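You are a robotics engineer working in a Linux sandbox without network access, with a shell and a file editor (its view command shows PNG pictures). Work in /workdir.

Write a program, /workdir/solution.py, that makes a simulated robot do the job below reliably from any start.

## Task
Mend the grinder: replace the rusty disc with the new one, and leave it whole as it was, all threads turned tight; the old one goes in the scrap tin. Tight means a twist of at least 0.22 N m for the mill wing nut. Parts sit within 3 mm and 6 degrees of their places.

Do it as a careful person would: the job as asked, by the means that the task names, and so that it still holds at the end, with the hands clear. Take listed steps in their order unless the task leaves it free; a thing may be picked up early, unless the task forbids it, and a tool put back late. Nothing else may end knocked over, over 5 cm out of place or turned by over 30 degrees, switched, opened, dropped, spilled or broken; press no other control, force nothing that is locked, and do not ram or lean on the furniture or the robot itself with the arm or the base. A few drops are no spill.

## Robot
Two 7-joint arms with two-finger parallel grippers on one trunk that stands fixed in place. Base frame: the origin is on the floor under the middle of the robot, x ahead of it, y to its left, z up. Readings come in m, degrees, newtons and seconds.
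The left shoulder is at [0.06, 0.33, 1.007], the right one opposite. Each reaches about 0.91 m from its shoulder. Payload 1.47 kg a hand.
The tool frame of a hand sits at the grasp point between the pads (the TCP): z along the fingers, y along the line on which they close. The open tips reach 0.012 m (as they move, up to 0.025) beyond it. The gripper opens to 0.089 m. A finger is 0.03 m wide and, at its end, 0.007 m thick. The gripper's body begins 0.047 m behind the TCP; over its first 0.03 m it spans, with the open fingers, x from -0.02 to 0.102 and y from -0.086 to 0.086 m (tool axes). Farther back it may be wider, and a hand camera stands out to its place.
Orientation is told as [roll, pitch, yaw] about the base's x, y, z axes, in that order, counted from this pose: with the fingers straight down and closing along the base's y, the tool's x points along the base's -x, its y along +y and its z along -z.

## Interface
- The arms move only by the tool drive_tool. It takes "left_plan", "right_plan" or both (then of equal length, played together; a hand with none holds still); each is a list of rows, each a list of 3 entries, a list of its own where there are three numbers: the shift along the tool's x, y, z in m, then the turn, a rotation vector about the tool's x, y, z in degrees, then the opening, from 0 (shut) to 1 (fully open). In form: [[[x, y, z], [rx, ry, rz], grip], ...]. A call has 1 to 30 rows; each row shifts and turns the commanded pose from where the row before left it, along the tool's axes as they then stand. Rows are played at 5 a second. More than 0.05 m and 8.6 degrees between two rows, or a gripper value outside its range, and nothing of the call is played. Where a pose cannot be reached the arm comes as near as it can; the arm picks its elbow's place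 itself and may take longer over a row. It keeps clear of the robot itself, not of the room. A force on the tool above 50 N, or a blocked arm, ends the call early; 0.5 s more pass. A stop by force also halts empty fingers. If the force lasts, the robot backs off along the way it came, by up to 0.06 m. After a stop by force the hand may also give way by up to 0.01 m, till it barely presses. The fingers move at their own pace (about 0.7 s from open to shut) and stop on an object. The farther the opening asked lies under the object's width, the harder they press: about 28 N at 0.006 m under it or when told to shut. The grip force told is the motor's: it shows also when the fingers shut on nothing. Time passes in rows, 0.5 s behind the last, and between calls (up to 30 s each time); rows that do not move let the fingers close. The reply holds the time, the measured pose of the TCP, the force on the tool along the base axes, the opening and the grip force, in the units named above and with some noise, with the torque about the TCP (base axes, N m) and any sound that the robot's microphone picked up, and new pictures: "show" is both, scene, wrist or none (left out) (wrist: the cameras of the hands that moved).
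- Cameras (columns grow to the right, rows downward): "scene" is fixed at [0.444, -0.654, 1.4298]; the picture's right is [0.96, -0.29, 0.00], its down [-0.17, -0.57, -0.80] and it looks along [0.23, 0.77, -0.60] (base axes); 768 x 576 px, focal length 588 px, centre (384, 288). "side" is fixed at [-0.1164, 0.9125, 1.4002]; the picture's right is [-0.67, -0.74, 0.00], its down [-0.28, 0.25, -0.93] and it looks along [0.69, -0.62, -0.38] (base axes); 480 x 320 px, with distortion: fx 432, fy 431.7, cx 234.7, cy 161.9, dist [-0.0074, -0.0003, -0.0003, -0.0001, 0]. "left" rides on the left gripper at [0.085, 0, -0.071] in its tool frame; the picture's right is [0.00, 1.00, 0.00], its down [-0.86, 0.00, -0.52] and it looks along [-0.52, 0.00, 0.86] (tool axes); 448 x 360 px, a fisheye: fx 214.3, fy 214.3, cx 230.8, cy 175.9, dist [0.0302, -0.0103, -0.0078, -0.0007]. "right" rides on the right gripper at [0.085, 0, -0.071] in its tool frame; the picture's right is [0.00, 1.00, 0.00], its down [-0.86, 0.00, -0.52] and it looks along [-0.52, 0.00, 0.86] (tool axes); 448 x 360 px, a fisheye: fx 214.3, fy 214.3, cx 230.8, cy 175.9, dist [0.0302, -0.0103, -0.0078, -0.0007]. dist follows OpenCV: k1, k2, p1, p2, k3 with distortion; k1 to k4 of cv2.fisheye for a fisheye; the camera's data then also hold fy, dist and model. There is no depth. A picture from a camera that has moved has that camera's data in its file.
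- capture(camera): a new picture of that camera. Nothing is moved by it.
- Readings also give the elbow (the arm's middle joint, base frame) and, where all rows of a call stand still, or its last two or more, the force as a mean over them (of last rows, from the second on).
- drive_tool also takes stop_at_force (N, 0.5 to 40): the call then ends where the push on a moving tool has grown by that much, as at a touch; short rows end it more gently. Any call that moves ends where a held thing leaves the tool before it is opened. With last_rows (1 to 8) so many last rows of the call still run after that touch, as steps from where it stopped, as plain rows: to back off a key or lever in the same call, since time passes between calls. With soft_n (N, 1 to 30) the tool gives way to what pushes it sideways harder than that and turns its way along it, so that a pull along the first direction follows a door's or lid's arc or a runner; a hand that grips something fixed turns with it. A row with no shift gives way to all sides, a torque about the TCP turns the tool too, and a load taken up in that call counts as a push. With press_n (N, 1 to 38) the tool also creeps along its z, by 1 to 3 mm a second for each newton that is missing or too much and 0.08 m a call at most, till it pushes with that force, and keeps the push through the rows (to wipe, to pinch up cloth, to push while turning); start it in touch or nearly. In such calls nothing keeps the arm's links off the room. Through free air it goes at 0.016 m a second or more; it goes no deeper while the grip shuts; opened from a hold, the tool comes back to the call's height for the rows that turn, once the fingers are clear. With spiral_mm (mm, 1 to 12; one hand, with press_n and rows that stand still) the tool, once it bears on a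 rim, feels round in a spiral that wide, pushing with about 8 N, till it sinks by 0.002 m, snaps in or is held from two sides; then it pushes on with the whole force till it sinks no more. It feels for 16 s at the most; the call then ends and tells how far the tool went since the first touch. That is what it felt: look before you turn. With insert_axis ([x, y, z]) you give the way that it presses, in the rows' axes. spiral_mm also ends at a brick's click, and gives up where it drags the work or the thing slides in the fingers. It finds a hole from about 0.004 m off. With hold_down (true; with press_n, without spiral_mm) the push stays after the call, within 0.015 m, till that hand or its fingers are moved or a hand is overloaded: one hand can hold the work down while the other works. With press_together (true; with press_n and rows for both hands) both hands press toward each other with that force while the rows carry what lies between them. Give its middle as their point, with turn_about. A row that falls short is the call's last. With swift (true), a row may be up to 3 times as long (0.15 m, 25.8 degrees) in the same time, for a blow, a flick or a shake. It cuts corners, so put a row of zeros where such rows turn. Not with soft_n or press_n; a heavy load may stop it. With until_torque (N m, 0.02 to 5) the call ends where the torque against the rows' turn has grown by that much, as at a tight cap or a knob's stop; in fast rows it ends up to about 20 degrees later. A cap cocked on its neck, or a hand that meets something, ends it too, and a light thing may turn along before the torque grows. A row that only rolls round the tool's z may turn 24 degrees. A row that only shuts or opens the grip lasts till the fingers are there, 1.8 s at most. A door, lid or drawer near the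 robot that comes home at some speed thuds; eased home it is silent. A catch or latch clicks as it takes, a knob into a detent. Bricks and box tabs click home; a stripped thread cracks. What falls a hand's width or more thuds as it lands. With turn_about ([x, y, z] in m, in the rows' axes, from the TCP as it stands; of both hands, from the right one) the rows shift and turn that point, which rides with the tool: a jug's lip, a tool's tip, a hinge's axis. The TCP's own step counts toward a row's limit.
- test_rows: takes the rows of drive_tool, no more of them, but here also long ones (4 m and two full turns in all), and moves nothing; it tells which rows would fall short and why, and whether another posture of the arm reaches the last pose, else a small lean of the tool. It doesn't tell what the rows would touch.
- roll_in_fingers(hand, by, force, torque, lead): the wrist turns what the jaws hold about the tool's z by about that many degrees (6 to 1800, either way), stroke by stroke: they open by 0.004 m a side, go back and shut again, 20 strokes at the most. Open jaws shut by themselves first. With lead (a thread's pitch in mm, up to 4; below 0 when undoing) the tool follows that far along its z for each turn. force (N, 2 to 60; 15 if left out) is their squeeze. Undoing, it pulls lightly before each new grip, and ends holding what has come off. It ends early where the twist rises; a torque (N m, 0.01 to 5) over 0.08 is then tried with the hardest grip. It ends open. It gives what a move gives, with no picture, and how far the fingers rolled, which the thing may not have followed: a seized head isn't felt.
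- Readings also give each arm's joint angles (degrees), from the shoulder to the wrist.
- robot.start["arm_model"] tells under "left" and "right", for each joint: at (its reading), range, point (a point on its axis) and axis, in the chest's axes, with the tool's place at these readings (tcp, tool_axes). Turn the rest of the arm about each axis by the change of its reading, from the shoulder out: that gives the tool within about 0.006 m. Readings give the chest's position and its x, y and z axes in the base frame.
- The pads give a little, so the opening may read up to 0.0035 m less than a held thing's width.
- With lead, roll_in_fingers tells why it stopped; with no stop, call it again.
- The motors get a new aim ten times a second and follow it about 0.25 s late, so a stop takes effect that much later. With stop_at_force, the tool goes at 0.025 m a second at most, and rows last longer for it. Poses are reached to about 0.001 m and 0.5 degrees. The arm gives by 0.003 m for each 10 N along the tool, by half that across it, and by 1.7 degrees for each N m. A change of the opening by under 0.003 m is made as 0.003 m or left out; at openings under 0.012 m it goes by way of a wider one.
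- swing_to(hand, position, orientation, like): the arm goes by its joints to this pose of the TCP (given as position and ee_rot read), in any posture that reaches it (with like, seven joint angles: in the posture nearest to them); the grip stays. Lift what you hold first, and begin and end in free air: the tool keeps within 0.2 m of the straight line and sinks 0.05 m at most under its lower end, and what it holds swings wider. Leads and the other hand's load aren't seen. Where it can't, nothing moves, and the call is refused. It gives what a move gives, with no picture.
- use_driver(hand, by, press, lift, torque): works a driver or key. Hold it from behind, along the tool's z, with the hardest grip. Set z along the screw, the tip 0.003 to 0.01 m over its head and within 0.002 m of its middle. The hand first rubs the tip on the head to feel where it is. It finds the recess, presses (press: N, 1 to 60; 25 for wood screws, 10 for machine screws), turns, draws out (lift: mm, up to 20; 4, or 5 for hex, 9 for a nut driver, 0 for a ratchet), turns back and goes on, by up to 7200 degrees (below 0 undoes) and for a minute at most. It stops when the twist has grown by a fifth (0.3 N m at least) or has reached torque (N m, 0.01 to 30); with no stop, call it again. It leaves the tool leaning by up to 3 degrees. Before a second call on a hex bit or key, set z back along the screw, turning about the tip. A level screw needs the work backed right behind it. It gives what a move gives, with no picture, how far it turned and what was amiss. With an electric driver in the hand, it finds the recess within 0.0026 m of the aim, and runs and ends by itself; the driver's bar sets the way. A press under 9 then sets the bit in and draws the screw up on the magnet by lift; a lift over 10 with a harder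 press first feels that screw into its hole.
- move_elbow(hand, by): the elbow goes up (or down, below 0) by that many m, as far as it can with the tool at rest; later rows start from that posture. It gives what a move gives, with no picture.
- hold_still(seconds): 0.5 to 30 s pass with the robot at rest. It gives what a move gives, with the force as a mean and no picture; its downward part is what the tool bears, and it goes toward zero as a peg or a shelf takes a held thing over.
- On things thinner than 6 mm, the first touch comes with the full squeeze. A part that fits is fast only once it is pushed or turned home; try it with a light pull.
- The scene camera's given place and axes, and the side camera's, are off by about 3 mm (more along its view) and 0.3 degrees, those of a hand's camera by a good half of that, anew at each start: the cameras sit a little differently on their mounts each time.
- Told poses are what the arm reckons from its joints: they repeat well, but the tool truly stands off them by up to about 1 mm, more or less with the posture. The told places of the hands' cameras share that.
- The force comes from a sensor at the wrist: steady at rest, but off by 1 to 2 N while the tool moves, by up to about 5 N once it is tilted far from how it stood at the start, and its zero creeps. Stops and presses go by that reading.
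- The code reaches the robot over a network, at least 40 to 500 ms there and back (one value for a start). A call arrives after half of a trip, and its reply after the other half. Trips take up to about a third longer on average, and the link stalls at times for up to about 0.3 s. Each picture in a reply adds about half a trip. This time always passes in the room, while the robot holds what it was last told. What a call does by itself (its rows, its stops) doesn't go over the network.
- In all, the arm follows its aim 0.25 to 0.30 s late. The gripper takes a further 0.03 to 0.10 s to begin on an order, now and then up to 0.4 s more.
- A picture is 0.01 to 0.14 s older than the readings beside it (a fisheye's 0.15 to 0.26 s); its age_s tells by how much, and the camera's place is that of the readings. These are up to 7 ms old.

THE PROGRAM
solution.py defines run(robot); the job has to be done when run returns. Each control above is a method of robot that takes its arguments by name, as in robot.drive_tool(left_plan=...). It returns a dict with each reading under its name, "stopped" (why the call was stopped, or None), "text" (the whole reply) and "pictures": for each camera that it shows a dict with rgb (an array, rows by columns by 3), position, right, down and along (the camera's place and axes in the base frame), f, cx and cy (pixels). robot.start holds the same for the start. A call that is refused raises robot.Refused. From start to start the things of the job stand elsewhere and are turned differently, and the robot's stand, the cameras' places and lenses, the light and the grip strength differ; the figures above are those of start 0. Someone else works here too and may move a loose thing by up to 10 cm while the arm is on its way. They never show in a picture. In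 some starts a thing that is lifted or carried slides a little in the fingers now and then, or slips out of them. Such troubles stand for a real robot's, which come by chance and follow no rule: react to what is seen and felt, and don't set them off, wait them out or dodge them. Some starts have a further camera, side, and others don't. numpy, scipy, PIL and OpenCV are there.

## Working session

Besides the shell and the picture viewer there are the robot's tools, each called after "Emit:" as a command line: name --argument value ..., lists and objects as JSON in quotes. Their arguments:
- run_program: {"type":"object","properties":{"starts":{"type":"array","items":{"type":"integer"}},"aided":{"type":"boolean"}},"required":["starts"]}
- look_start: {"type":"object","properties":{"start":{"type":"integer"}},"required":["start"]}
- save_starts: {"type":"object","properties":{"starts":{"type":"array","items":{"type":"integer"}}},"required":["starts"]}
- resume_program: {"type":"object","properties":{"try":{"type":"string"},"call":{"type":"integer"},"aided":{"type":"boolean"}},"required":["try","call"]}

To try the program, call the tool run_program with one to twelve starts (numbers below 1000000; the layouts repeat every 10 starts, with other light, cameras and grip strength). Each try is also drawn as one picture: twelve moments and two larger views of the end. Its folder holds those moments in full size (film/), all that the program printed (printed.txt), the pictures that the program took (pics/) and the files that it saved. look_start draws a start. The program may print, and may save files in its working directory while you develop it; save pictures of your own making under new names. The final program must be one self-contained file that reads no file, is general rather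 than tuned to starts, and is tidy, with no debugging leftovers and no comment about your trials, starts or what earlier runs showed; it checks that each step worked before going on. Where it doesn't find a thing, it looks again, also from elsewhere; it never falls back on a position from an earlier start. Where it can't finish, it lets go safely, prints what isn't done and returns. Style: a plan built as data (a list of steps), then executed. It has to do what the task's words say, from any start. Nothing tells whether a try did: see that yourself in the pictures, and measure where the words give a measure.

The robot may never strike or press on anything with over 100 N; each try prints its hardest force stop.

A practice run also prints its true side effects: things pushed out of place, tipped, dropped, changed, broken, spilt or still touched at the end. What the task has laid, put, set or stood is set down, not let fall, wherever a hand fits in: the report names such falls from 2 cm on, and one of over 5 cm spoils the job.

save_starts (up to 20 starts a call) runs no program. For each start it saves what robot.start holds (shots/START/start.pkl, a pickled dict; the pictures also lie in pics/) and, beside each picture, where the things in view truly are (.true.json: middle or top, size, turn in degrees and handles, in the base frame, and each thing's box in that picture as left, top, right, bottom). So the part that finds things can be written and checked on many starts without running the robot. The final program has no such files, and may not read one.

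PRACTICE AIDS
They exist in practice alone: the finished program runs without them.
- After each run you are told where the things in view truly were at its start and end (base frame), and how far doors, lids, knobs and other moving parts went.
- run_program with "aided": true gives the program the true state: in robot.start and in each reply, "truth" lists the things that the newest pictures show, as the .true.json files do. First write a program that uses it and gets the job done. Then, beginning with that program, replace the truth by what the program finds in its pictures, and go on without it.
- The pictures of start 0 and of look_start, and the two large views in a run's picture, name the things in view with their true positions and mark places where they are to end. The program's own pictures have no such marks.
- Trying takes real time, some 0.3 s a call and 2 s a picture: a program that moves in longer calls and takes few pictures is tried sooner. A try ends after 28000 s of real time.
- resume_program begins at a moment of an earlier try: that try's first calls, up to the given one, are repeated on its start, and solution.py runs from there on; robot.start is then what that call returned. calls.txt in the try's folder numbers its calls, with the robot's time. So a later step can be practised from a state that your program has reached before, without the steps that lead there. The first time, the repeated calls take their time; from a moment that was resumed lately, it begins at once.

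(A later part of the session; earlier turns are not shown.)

View /workdir/dev/z.png

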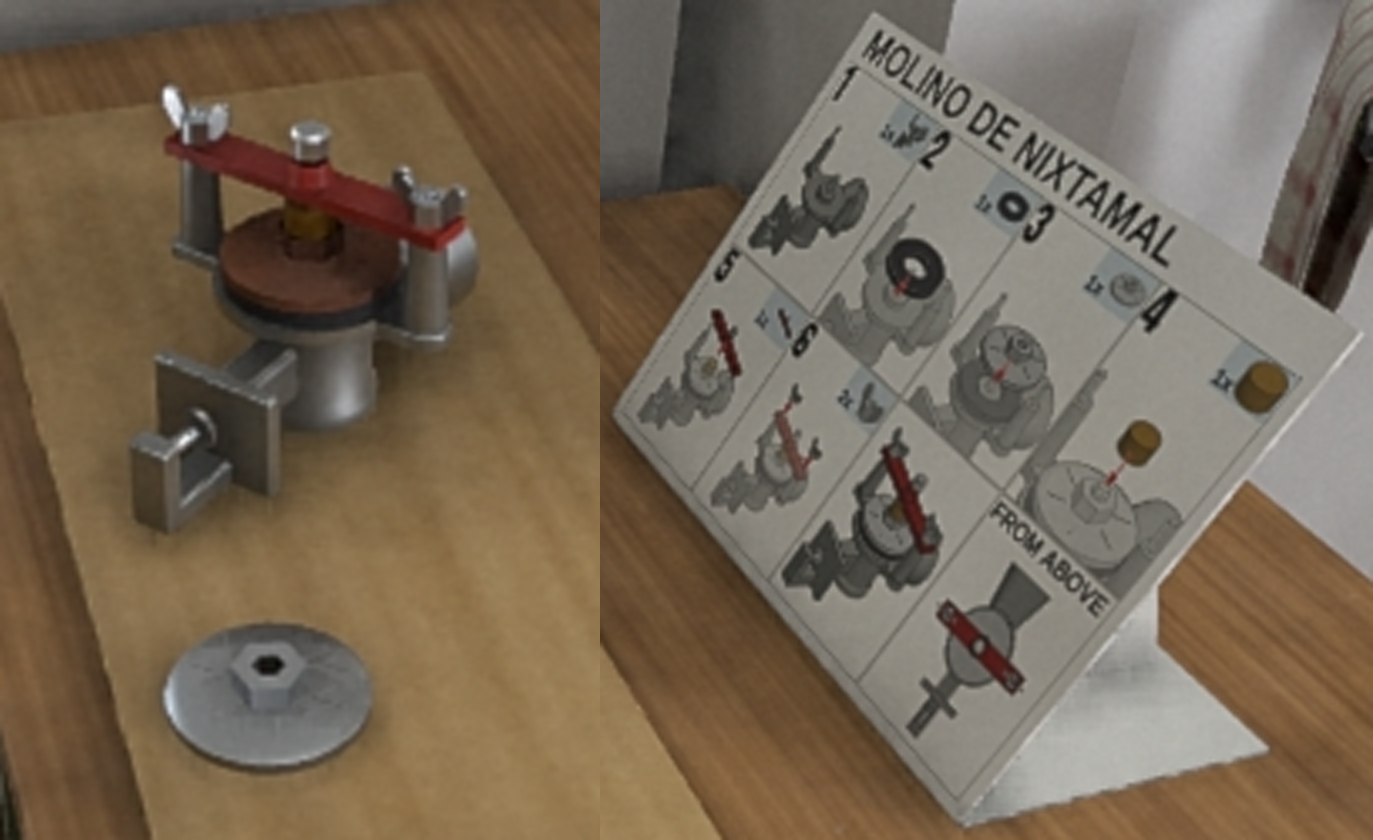

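View /workdir/dev/sheet0.png

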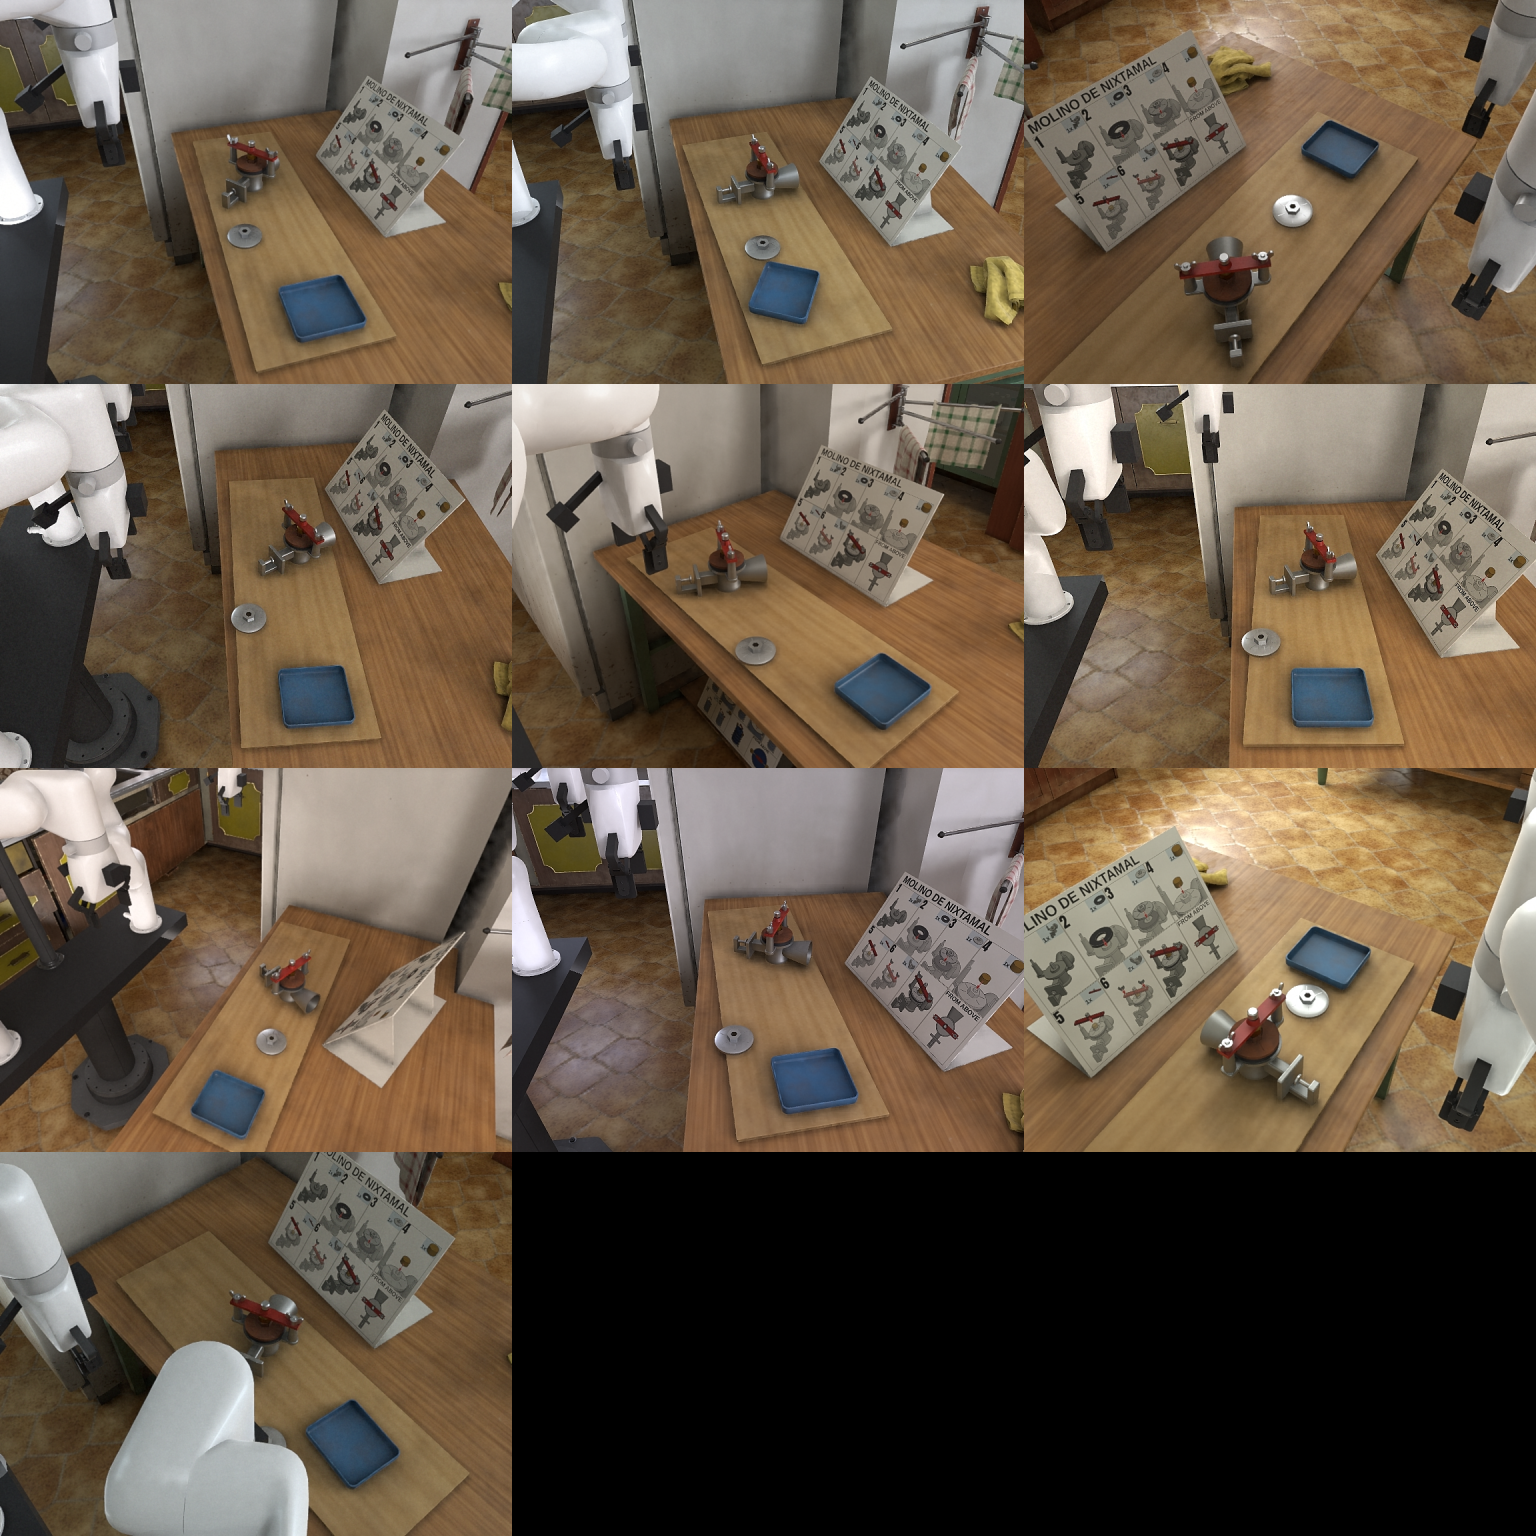

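```bash
cd /workdir; cat > dev/lib0.py <<'E'
import numpy as np, cv2, pickle
from scipy.spatial.transform import Rotation as Rot
R0=np.diag([-1.,1.,-1.])
SH={'left':np.array([.06,.33,1.007]),'right':np.array([.06,-.33,1.007])}
def rz(d): return Rot.from_euler('z',d,degrees=True).as_matrix()
def ori(yaw,lean=(0,0)):
    # lean: horizontal vector (deg) toward which the fingers point
    return Rot.from_rotvec([lean[1],-lean[0],0],degrees=True).as_matrix()@rz(yaw)@R0
def split(R):
    z=R[:,2]; h=np.hypot(z[0],z[1]); a=np.degrees(np.arctan2(h,-z[2]))
    lean=z[:2]/max(h,1e-9)*a
    M=Rot.from_rotvec([lean[1],-lean[0],0],degrees=True).as_matrix().T@R@R0
    return np.degrees(np.arctan2(M[1,0],M[0,0])),lean
class Arm:
    def __init__(s,robot,hand):
        s.robot=robot;s.hand=hand;s.grip=1.0;s.yaw=0;s.take(robot.start,True)
        s.grip=min(1,s.width/.089)
    def take(s,r,first=False):
        h=s.hand;s.r=r
        s.p=np.array(r[h+'_position']);s.R=Rot.from_euler('xyz',r[h+'_ee_rot'],degrees=True).as_matrix()@R0
        s.q=np.array(r[h+'_joint angles']);s.width=r[h+'_width'];s.F=np.array(r[h+'_wrist_force']);s.T=np.array(r[h+'_wrist_torque'])
        y,s.lean=split(s.R)
        g=(s.q[6]+180) if h=='left' else -(s.q[6]+180)
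        s.yaw=y+360*round((g-y)/360)
        return r
    def rows(s,p,yaw,lean,step=.04,ang=8,grip=None,n=None):
        p=np.array(p,float);lean=np.array(lean,float)
        n=n or max(1,int(np.ceil(max(np.linalg.norm(p-s.p)/step,np.hypot(yaw-s.yaw,np.linalg.norm(lean-s.lean))/ang))))
        out=[];P,R=s.p,s.R
        for i in range(1,n+1):
            u=i/n;P2=s.p+u*(p-s.p);R2=ori(s.yaw+u*(yaw-s.yaw),s.lean+u*(lean-s.lean))
            out.append([(R.T@(P2-P)).tolist(),Rot.from_matrix(R.T@R2).as_rotvec(degrees=True).tolist(),s.grip if grip is None else grip]);P,R=P2,R2
        return out
    def play(s,rows,**k):
        for i in range(0,len(rows),30):
            r=s.take(s.robot.drive_tool(**{s.hand+'_plan':rows[i:i+30]},**k))
            if r['stopped']: break
        return r
    def go(s,p,yaw=None,lean=None,step=.04,ang=8,n=None,**k):
        yaw=s.yaw if yaw is None else yaw;lean=s.lean if lean is None else lean
        r=s.play(s.rows(p,yaw,lean,step,ang,n=n),**k)
        print('go',s.hand,np.round(p,4),round(yaw,1),np.round(lean,1),'err',np.round((s.p-p)*1000,1),round(s.yaw-yaw,1),np.round(s.lean-lean,1),'q',s.q,'F',s.F,'T',s.T,'w',s.width,'t',r['t'],r['stopped'])
        return r
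    def jaw(s,w,n=1):
        s.grip=float(np.clip(w/.089,0,1));r=s.play([[[0,0,0],[0,0,0],s.grip]]*n)
        print('jaw',w,'->',s.width,r[s.hand+'_grip_force'],s.p,'F',s.F,'T',s.T,r['stopped']);return r
SHOTS=[]
def snap(robot,cam,tag=''):
    r=robot.capture(camera=cam);p=dict(r['pictures'][cam]);p['tag']=tag;p['cam']=cam;p['truth']=r.get('truth');p['read']={k:v for k,v in r.items() if k not in('pictures','truth')}
    SHOTS.append(p);pickle.dump(SHOTS,open('shots.pkl','wb'));return p
def things(r,name): 
    t=r['truth']; t=t['things'] if isinstance(t,dict) else t
    return [x for x in t if x['name']==name]
E
cat > dev/e1.py <<'E'
def run(robot):
    print(robot.start['truth'])
    L=Arm(robot,'left')
    g=things(robot.start,'red mill yoke')[0];c=np.array(g['centre']);gy=g['yaw']
    L.go([c[0]-.1,c[1],1.05],90,(10,0))
    print(L.r['text'])
    for yaw,lean,off in [(90,(5,0),(0,0,.93)),(180,(15,0),(0,0,.93)),(180,(30,0),(-.03,0,.93)),(270,(5,0),(0,0,.93)),(340,(10,0),(0,0,.93)),(345,(35,0),(-.03,0,.91))]:
        L.go([c[0]+off[0],c[1]+off[1],off[2]],yaw,lean)
        snap(robot,'left')
    print(SHOTS[-1]['read'].keys(), SHOTS[-1]['truth'])
    d=np.array(things(robot.start,'new disc')[0]['centre'])
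    L.go([c[0]-.1,c[1],1.0],180,(10,0))
    L.go([d[0],d[1],.95],150,(0,0))
    L.go([d[0],d[1],.79],150,(0,0));snap(robot,'left')
    L.go([d[0]-.045,d[1]+.025,.79],150,(17,-10));snap(robot,'left')
    L.go([d[0],d[1],.95],150,(0,0))
    for tgt in ([.768,.117,.875],[.77,.37,.875],[.749,.216,.875],[.749,.216,.92]):
        print(tgt,robot.test_rows(left_plan=L.rows(tgt,150,(0,0),n=1))['text'])
E
cat dev/lib0.py dev/e1.py > solution.py
```

```text
(no output)
```

Emit:
run_program --starts '[0]' --aided true

```text
start 0: the program ran to its end; ended at 37 s after 24 calls; force stops 0; side effects: none; picture: runs/002_start0/film.png
truly, at the start (base frame, m): spare corn grinder middle [0.694, 0.257, 0.801], turned -51.0 degrees; fixed grinding ring middle [0.708, 0.268, 0.804], turned -51.0 degrees; new disc middle [0.628, 0.059, 0.74], turned 76.0 degrees; brass thrust cup middle [0.708, 0.268, 0.838], turned -51.0 degrees; red mill yoke middle [0.708, 0.268, 0.865], turned -51.0 degrees; mill wing nut middle [0.667, 0.319, 0.867], turned -51.0 degrees; mill wing nut middle [0.749, 0.216, 0.867], turned -51.0 degrees; rusty disc middle [0.708, 0.268, 0.819], turned -51.0 degrees; scrap tin top [0.72, -0.203, 0.734], turned -92.0 degrees
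truly, at the end (base frame, m): spare corn grinder middle [0.694, 0.257, 0.801], turned -51.0 degrees; fixed grinding ring middle [0.708, 0.268, 0.804], turned -51.0 degrees; new disc middle [0.628, 0.059, 0.74], turned 76.0 degrees; brass thrust cup middle [0.708, 0.268, 0.838], turned -51.0 degrees; red mill yoke middle [0.708, 0.268, 0.865], turned -51.0 degrees; mill wing nut middle [0.667, 0.319, 0.867], turned -51.0 degrees; mill wing nut middle [0.749, 0.216, 0.867], turned -51.0 degrees; rusty disc middle [0.708, 0.268, 0.819], turned -51.0 degrees; scrap tin top [0.72, -0.203, 0.734], turned -92.0 degrees; mill board middle [0.712, 0.143, 0.725], turned -92.0 degrees; scrap tin middle [0.72, -0.203, 0.741], turned -92.0 degrees
tre': [0.628, 0.059, 0.74], 'size': [0.088, 0.088, 0.021], 'yaw': 76.0, 'tilt': 0, 'foot_top_z': [0.73, 0.751]}, {'name': 'brass thrust cup', 'centre': [0.708, 0.268, 0.838], 'size': [0.026, 0.026, 0.016], 'yaw': -51.0, 'tilt': 0, 'foot_top_z': [0.83, 0.846]}, {'name': 'red mill yoke', 'centre': [0.708, 0.268, 0.865], 'size': [0.158, 0.024, 0.034], 'yaw': -51.0, 'tilt': 0, 'foot_top_z': [0.848, 0.882]}, {'name': 'mill wing nut', 'centre': [0.667, 0.319, 0.867], 'size': [0.038, 0.017, 0.022], 'yaw': -51.0, 'tilt': 0, 'foot_top_z': [0.856, 0.878]}, {'name': 'mill wing nut', 'centre': [0.749, 0.216, 0.867], 'size': [0.038, 0.017, 0.022], 'yaw': -51.0, 'tilt': 0, 'foot_top_z': [0.856, 0.878]}, {'name': 'rusty disc', 'centre': [0.708, 0.268, 0.819], 'size': [0.088, 0.088, 0.021], 'yaw': -51.0, 'tilt': 0, 'foot_top_z': [0.809, 0.83]}, {'name': 'scrap tin', 'top': [0.72, -0.203, 0.734], 'size': [0.12, 0.14], 'yaw': -92.0}, {'name': 'mill board', 'centre': [0.712, 0.143, 0.725], 'size': [0.88, 0.29, 0.01], 'yaw': -92.0, 'tilt': 0, 'foot_top_z':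 [0.72, 0.73]}, {'name': 'corn mill leaflet', 'centre': [1.068, 0.173, 0.853], 'size': [0.42, 0.193, 0.265], 'yaw': -89.0, 'tilt': 0, 'foot_top_z': [0.72, 0.985]}]
go left [0.608 0.268 1.   ] 180 [10  0] err [ 0.9 -1.2  0.2] -0.1 [-0.1  0.2] q [ 75.9  30.4 -83.  103.5  34.   65.3 -16. ] F [ 0.1  0.3 -0.2] T [-0.05  0.02  0.01] w 0.0889 t 26.7 None
go left [0.628 0.059 0.95 ] 150 [0 0] err [0.3 0.8 0.5] 0.0 [0.2 0.1] q [ 61.2  46.3 -58.6  72.5  38.5  81.  -24.3] F [0.2 0.  0. ] T [0.   0.02 0.  ] w 0.0889 t 28.8 None
go left [0.628 0.059 0.79 ] 150 [0 0] err [ 0.1 -1.   0.1] 0.0 [ 0.2 -0. ] q [ 61.4  56.3 -51.7  83.2  46.9  63.2 -29.3] F [0.2 0.2 0.2] T [-0.03  0.03  0.  ] w 0.0889 t 30.8 None
go left [0.583 0.084 0.79 ] 150 [ 17 -10] err [-0.6  0.1  0. ] 0.2 [-0.1 -0.3] q [ 72.7  39.1 -48.8 116.3  65.3  29.4 -50.5] F [-0.1 -0.5  0. ] T [ 0.05 -0.03  0.04] w 0.0889 t 33.2 None
go left [0.628 0.059 0.95 ] 150 [0 0] err [ 0.4  0.  -0.7] -0.0 [-0.2  0.3] q [ 60.3  46.2 -57.3  71.9  37.7  81.2 -23.8] F [ 0.  -0.2 -0.4] T [0.02 0.   0.  ] w 0.0889 t 35.8 None
[0.768, 0.117, 0.875] left hand would fall short: row 1 (row 1: the arm is stretched; short by 0.041 m and 0.0 degrees; no clear posture reaches the last pose from here; it does with the tool turned by [8.0, -29.0, 0.0] degrees about the base axes)
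[0.77, 0.37, 0.875] every row is in reach
[0.749, 0.216, 0.875] every row is in reach
[0.749, 0.216, 0.92] every row is in reach
```

```bash
cd /workdir; ls -R runs/002_start0 | head -50; cut -c1-400 runs/002_start0/printed.txt; cat runs/002_start0/calls.txt | cut -c1-200 | head; cat > dev/mont.py <<'E'
import sys,pickle,cv2,numpy as np
S=pickle.load(open(sys.argv[1],'rb'));sc=float(sys.argv[2]);nc=int(sys.argv[3])
idx=eval(sys.argv[4]) if len(sys.argv)>4 else range(len(S))
crop=eval(sys.argv[5]) if len(sys.argv)>5 else None
a=[]
for i in idx:
    im=S[i]['rgb']
    if im.shape[0]!=360: im=cv2.resize(im,(448,360))
    if crop: im=im[crop[1]:crop[3],crop[0]:crop[2]]
    im=cv2.resize(im,None,fx=sc,fy=sc,interpolation=cv2.INTER_CUBIC).copy()
    cv2.putText(im,f"{i} {S[i].get('tag','')}",(5,18),0,.55,(255,255,0),1);a.append(im)
while len(a)%nc:a.append(a[0]*0)
cv2.imwrite('/workdir/dev/m.png',np.vstack([np.hstack(a[r:r+nc]) for r in range(0,len(a),nc)])[:,:,::-1])
E
python3 dev/mont.py runs/002_start0/shots.pkl 1.7 3 "range(8)" "(70,50,390,310)"
```

```text
runs/002_start0:
calls.txt
film
film.png
pics
printed.txt
shots.pkl
solution.py

runs/002_start0/film:
00_0s.png
01_5s.png
02_5s.png
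03_11s.png
04_11s.png
05_19s.png
06_19s.png
07_27s.png
08_27s.png
09_33s.png
10_33s.png
11_37s.png

runs/002_start0/pics:
000_left.json
000_left.png
000_right.json
000_right.png
000_scene.json
000_scene.png
000_side.json
000_side.png
004_left.json
004_left.png
006_left.json
006_left.png
009_left.json
009_left.png
011_left.json
011_left.png
014_left.json
014_left.png
016_left.json
016_left.png
021_left.json
021_left.png
024_left.json
024_left.png
[{'name': 'spare corn grinder', 'centre': [0.694, 0.257, 0.801], 'size': [0.158, 0.229, 0.142], 'yaw': -51.0, 'tilt': 0, 'foot_top_z': [0.73, 0.872]}, {'name': 'fixed grinding ring', 'centre': [0.708, 0.268, 0.804], 'size': [0.088, 0.088, 0.009], 'yaw': -51.0, 'tilt': 0, 'foot_top_z': [0.8, 0.809]}, {'name': 'new disc', 'centre': [0.628, 0.059, 0.74], 'size': [0.088, 0.088, 0.021], 'yaw': 76.0, 't
go left [0.608 0.268 1.05 ] 90 [10  0] err [ 0.   0.3 -1. ] -0.1 [-0.2 -0. ] q [ 55.6   9.9 -53.   98.6   7.9  65.8 -89.1] F [ 0.  -0.3 -0.2] T [ 0.02 -0.02  0.02] w 0.0889 t 3.4 None
t: 3.4
left_position: [0.608, 0.2683, 1.049]
left_ee_rot: [-9.8, 0.0, 89.9]
left_wrist_force: [0.0, -0.3, -0.2]
left_wrist_torque: [0.02, -0.02, 0.02]
left_width: 0.0889
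left_grip_force: 0.0
left_joint angles: [55.6, 9.9, -53.0, 98.6, 7.9, 65.8, -89.1]
left_elbow: [0.141, 0.287, 1.29]
right_position: [0.3837, -0.0804, 1.1235]
right_ee_rot: [-0.1, -0.1, -0.1]
right_wrist_force: [0.1, -0.1, 0.1]
right_wrist_torque: [0.0, 0.01, 0.0]
right_width: 0.0889
right_grip_force: 0.0
right_joint angles: [39.0, -12.5, -1.1, 104.5, -0.4, 88.0, -141.9]
right_elbow: [0.0511, -0.3391, 1.3041]
left joints allow a turn about the tool's z of: [90.0, -290.0]
chest position: [-0.0, -0.0001, 1.007]
chest axes: [[1.0, -0.0001, 0.0], [0.0001, 1.0, 0.0], [0.0, 0.0, 1.0]]
go left [0.708 0.268 0.93 ] 90 [5 0] err [0.3 0.1 0.5] 0.0 [ 0.1 -0. ] q [ 34.4  41.  -42.9  76.3  28.7  68.2 -99.6] F [-0.3  0.   0.3] T [ 0.   -0.04  0.02] w 0.0889 t 5.3 None
go left [0.708 0.268 0.93 ] 180 [15  0] err [ 0.4 -0.4  1.5] 0.0 [0. 0.] q [ 51.3  42.9 -61.6  89.9  44.3  56.9 -19.2] F [ 0.3 -0.1  0.2] T [-0.01  0.04  0.02] w 0.0889 t 9.3 None
go left [0.678 0.268 0.93 ] 180 [30  0] err [-0.4  0.7 -0.2] 0.3 [-0.   0.3] q [ 66.4  32.4 -65.  113.3  51.   29.  -27.3] F [-0.1  0.4  0.2] T [-0.06 -0.02  0.02] w 0.0889 t 11.2 None
go left [0.708 0.268 0.93 ] 270 [5 0] err [ 0.6 -0.6 -0.7] -0.4 [-0. -0.] q [ 45.7  54.4 -68.9  74.2  51.5  78.2  70.4] F [ 0.  -0.1  0. ] T [ 0.01 -0.01  0.02] w 0.0889 t 15.3 None
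go left [0.708 0.268 0.93 ] 340 [10  0] err [0.2 0.7 0.8] 0.3 [-0.2 -0.2] q [ 52.7  58.9 -78.9  81.2  61.7  76.2 135.6] F [ 0.2  0.1 -0.2] T [-0.01  0.01  0.  ] w 0.0889 t 18.6 None
go left [0.678 0.268 0.91 ] 345 [35  0] err [-1.  0.  0.] -0.2 [ 0.2 -0.1] q [ 76.3  56.3 -81.6 114.7  87.4  41.8 118.8] F [-0.2  0.   0. ] T [-0.03 -0.03  0.04] w 0.0889 t 21.0 None
dict_keys(['stopped', 'text', 'taken']) [{'name': 'spare corn grinder', 'centre': [0.694, 0.257, 0.801], 'size': [0.158, 0.229, 0.142], 'yaw': -51.0, 'tilt': 0, 'foot_top_z': [0.73, 0.872]}, {'name': 'fixed grinding ring', 'centre': [0.708, 0.268, 0.804], 'size': [0.088, 0.088, 0.009], 'yaw': -51.0, 'tilt': 0, 'foot_top_z': [0.8, 0.809]}, {'name': 'new disc', 'centre': [0.628, 0.059, 0.74], 'size'
go left [0.608 0.268 1.   ] 180 [10  0] err [ 0.9 -1.2  0.2] -0.1 [-0.1  0.2] q [ 75.9  30.4 -83.  103.5  34.   65.3 -16. ] F [ 0.1  0.3 -0.2] T [-0.05  0.02  0.01] w 0.0889 t 26.7 None
go left [0.628 0.059 0.95 ] 150 [0 0] err [0.3 0.8 0.5] 0.0 [0.2 0.1] q [ 61.2  46.3 -58.6  72.5  38.5  81.  -24.3] F [0.2 0.  0. ] T [0.   0.02 0.  ] w 0.0889 t 28.8 None
go left [0.628 0.059 0.79 ] 150 [0 0] err [ 0.1 -1.   0.1] 0.0 [ 0.2 -0. ] q [ 61.4  56.3 -51.7  83.2  46.9  63.2 -29.3] F [0.2 0.2 0.2] T [-0.03  0.03  0.  ] w 0.0889 t 30.8 None
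go left [0.583 0.084 0.79 ] 150 [ 17 -10] err [-0.6  0.1  0. ] 0.2 [-0.1 -0.3] q [ 72.7  39.1 -48.8 116.3  65.3  29.4 -50.5] F [-0.1 -0.5  0. ] T [ 0.05 -0.03  0.04] w 0.0889 t 33.2 None
go left [0.628 0.059 0.95 ] 150 [0 0] err [ 0.4  0.  -0.7] -0.0 [-0.2  0.3] q [ 60.3  46.2 -57.3  71.9  37.7  81.2 -23.8] F [ 0.  -0.2 -0.4] T [0.02 0.   0.  ] w 0.0889 t 35.8 None
[0.768, 0.117, 0.875] left hand would fall short: row 1 (row 1: the arm is stretched; short by 0.041 m and 0.0 degrees; no clear posture reaches the last pose from here; it does with the tool turned by [8.0, -29.0, 0.0] degrees about the base axes)
[0.77, 0.37, 0.875] every row is in reach
[0.749, 0.216, 0.875] every row is in reach
[0.749, 0.216, 0.92] every row is in reach
1 3.4 s drive_tool
2 5.3 s drive_tool
3 5.7 s capture
4 9.3 s drive_tool
5 9.7 s capture
6 11.2 s drive_tool
7 11.6 s capture
8 15.3 s drive_tool
9 15.7 s capture
10 18.6 s drive_tool
```

View /workdir/dev/m.png

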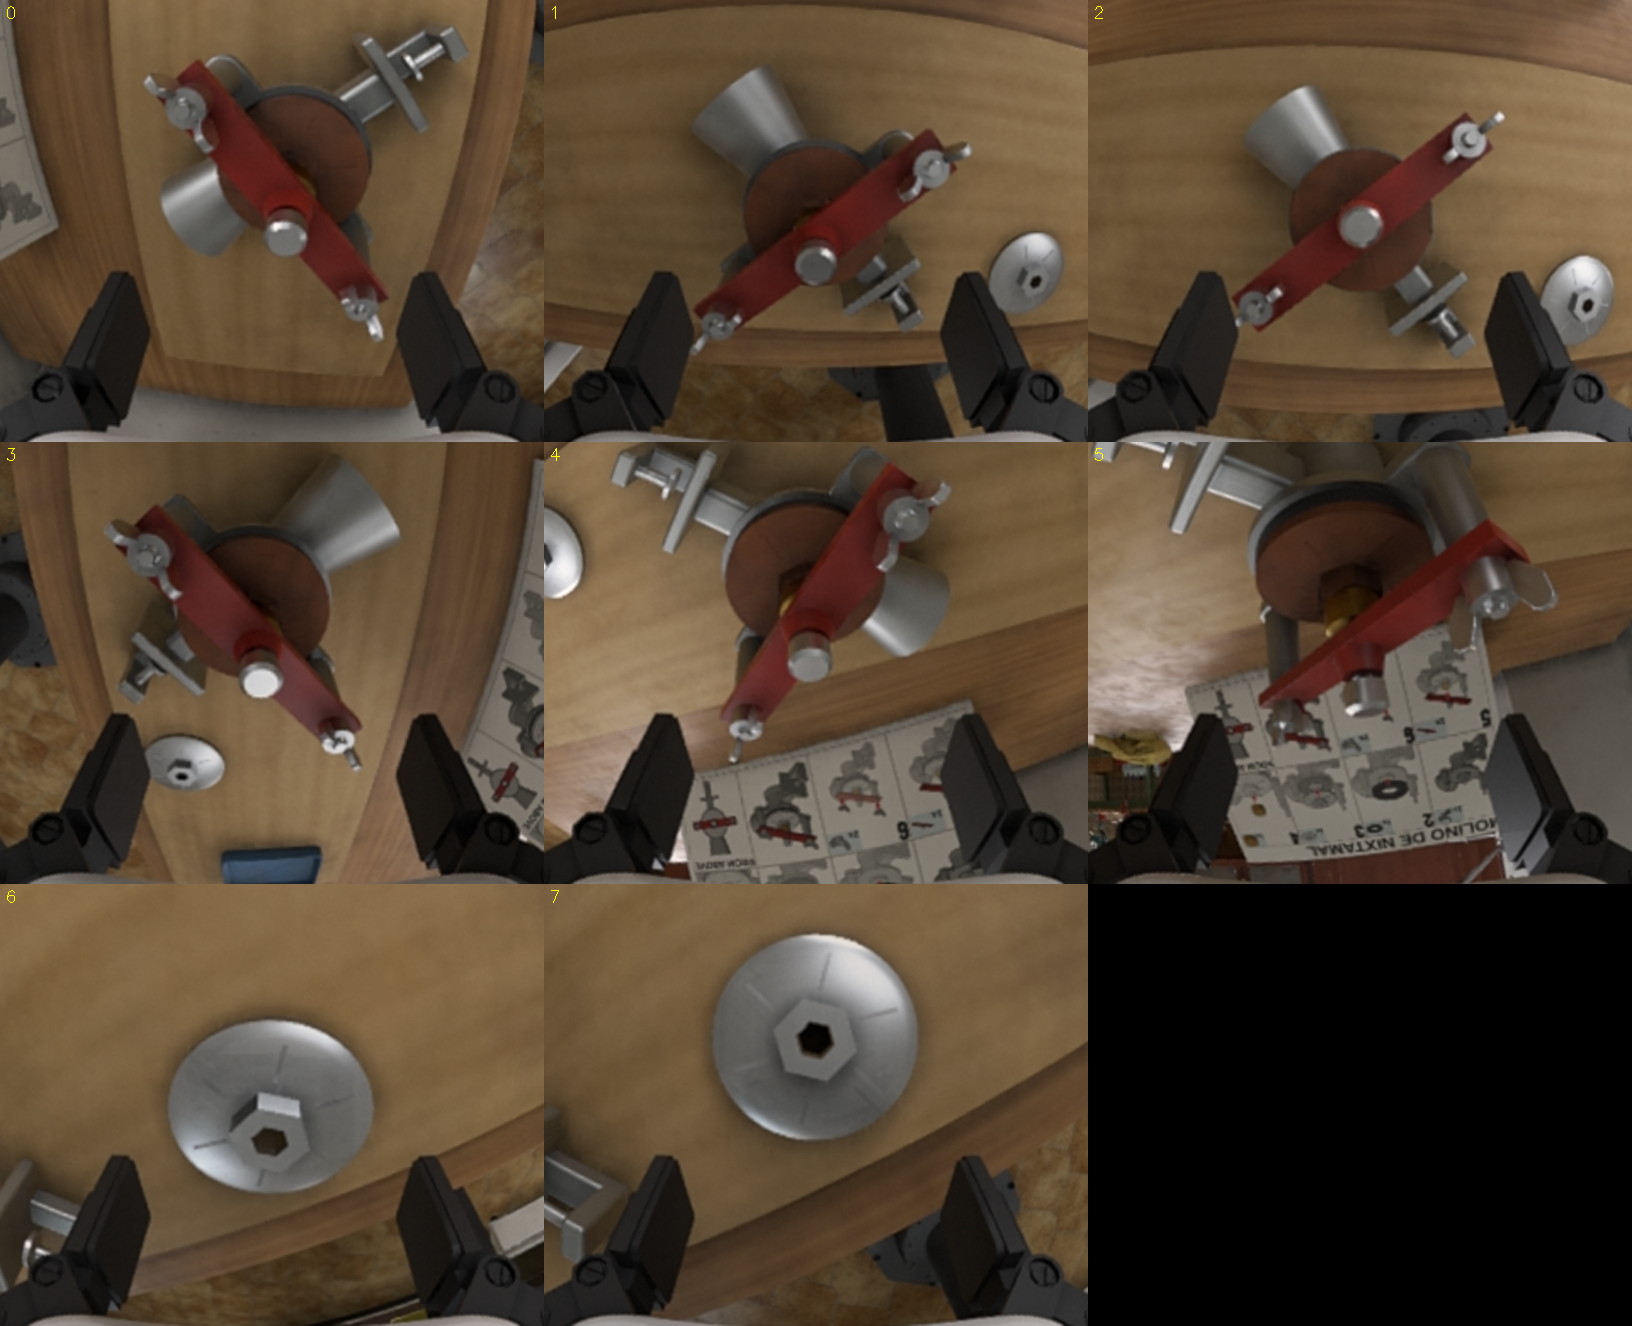

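```bash
cd /workdir; cat > dev/e2.py <<'E'
def run(robot):
    L=Arm(robot,'left')
    g=things(robot.start,'red mill yoke')[0];c=np.array(g['centre']);gy=g['yaw']
    L.go([.62,.42,1.0],150,(0,0))
    L.go([.62,.42,.78],150,(0,0))
    for i in range(3): L.go([.62,.42,.78],150,(0,0))
    for i in range(2): print(robot.hold_still(seconds=1)['left_position'])
    for w in (.089,.07,.055,.045,.035,.026,.017,.008,0):
        L.jaw(w)
        L.go([.62,.42,.762],150,(0,0))
        L.go([.62,.42,.73],150,(0,0),step=.002,stop_at_force=3)
        print('TIP',w,L.width,L.p[2]-.73,L.F)
        if w==.089: print(L.r['text'])
        L.go([.62,.42,.77],150,(0,0))
    L.go([.62,.42,.95],150,(0,0))
    n=np.array(things(robot.start,'mill wing nut')[0]['centre'])
    L.jaw(.05)
    y=gy+180
    L.go([n[0],n[1],.93],y,(0,0))
    L.go([n[0],n[1],.883],y,(0,0),step=.01,stop_at_force=5)
    snap(robot,'left')
    L.jaw(.011)
    snap(robot,'left')
    p=L.p.copy()
    for d in (.002,.004,.006,.008):
        L.go(p+[-d,0,0],y,(0,0),n=2)
    print(snap(robot,'scene')['truth'])
    L.go(p,y,(0,0))
    for a in range(8,100,8):
        L.go(p,y+a,(0,0),n=1)
    print(snap(robot,'left')['truth'])
    L.jaw(.05)
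    L.go(p+[0,0,.05])
    print(snap(robot,'left')['truth'])
E
cat dev/lib0.py dev/e2.py > solution.py
```

```text
(no output)
```

Emit:
run_program --starts '[0]' --aided true

```text
start 0: the program crashed; ended at 92 s after 60 calls; force stops 0; side effects: mill nut0 is still touched; picture: runs/003_start0/film.png
truly, at the start (base frame, m): spare corn grinder middle [0.694, 0.257, 0.801], turned -51.0 degrees; fixed grinding ring middle [0.708, 0.268, 0.804], turned -51.0 degrees; new disc middle [0.628, 0.059, 0.74], turned 76.0 degrees; brass thrust cup middle [0.708, 0.268, 0.838], turned -51.0 degrees; red mill yoke middle [0.708, 0.268, 0.865], turned -51.0 degrees; mill wing nut middle [0.667, 0.319, 0.867], turned -51.0 degrees; mill wing nut middle [0.749, 0.216, 0.867], turned -51.0 degrees; rusty disc middle [0.708, 0.268, 0.819], turned -51.0 degrees; scrap tin top [0.72, -0.203, 0.734], turned -92.0 degrees
truly, at the end (base frame, m): spare corn grinder middle [0.696, 0.254, 0.801], turned -48.0 degrees; fixed grinding ring middle [0.709, 0.266, 0.804], turned -48.0 degrees; new disc middle [0.628, 0.059, 0.74], turned 76.0 degrees; brass thrust cup middle [0.709, 0.266, 0.838], turned -48.0 degrees; red mill yoke middle [0.709, 0.266, 0.865], turned -48.0 degrees; mill wing nut middle [0.664, 0.315, 0.867], turned -47.0 degrees; mill wing nut middle [0.753, 0.217, 0.867], turned -48.0 degrees; rusty disc middle [0.709, 0.266, 0.819], turned -48.0 degrees; scrap tin top [0.72, -0.203, 0.734], turned -92.0 degrees; mill board middle [0.712, 0.143, 0.725], turned -92.0 degrees; corn mill leaflet middle [1.068, 0.173, 0.853], turned -89.0 degrees
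0.865], 'size': [0.158, 0.024, 0.034], 'yaw': -47.0, 'tilt': 0, 'foot_top_z': [0.848, 0.882]}, {'name': 'mill wing nut', 'centre': [0.658, 0.32, 0.867], 'size': [0.038, 0.017, 0.022], 'yaw': -47.0, 'tilt': 0, 'foot_top_z': [0.856, 0.878]}, {'name': 'mill wing nut', 'centre': [0.747, 0.223, 0.867], 'size': [0.038, 0.017, 0.022], 'yaw': -47.0, 'tilt': 0, 'foot_top_z': [0.856, 0.878]}, {'name': 'rusty disc', 'centre': [0.702, 0.271, 0.819], 'size': [0.088, 0.088, 0.021], 'yaw': -47.0, 'tilt': 0, 'foot_top_z': [0.809, 0.83]}, {'name': 'scrap tin', 'top': [0.72, -0.203, 0.734], 'size': [0.12, 0.14], 'yaw': -92.0}, {'name': 'mill board', 'centre': [0.712, 0.143, 0.725], 'size': [0.88, 0.29, 0.01], 'yaw': -92.0, 'tilt': 0, 'foot_top_z': [0.72, 0.73]}, {'name': 'corn mill leaflet', 'centre': [1.068, 0.173, 0.853], 'size': [0.42, 0.193, 0.265], 'yaw': -89.0, 'tilt': 0, 'foot_top_z': [0.72, 0.985]}]
go left [0.667  0.3184 0.8827] 129.0 [0 0] err [-5.8  2.4  0.3] -0.2 [-0.9  0. ] q [ 32.6  37.6 -41.9  88.2  26.4  65.4 -66.1] F [-7.6  5.3  2.7] T [ 0.09  0.17 -0.03] w 0.0168 t 87.9 None
go left [0.667  0.3184 0.8827] 137.0 [0 0] err [0.3 2.1 0.4] 0.2 [0.1 0.4] q [ 34.4  39.3 -44.7  87.4  28.9  65.4 -58.8] F [-6.7  7.5  2.5] T [0.12 0.2  0.04] w 0.0168 t 89.0 None
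go left [0.667  0.3184 0.8827] 145.0 [0 0] err [1.8 1.8 0.4] 0.4 [0.1 0.3] q [ 34.9  40.  -45.7  87.   29.9  65.8 -51.2] F [-2.8  9.9  1.4] T [0.18 0.11 0.06] w 0.0164 t 90.1 None
go left [0.667  0.3184 0.8827] 153.0 [0 0] err [ 0.9 -5.6 -0.1] -0.7 [ 0.1 -0.4] q [ 35.8  40.  -46.3  87.3  31.1  65.9 -44.3] F [-2.7  4.6  1.9] T [ 0.13 -0.03 -0.13] w 0.0161 t 91.2 None
Traceback (most recent call last):
  File "solution.py", line 83, in run
    L.go(p,y+a,(0,0),n=1)
    ~~~~^^^^^^^^^^^^^^^^^
  File "solution.py", line 41, in go
    r=s.play(s.rows(p,yaw,lean,step,ang,n=n),**k)
  File "solution.py", line 36, in play
    r=s.take(s.robot.drive_tool(**{s.hand+'_plan':rows[i:i+30]},**k))
             ~~~~~~~~~~~~~~~~~~^^^^^^^^^^^^^^^^^^^^^^^^^^^^^^^^^^^^^
Refused: row 1 steps farther than a row can; nothing moved
```

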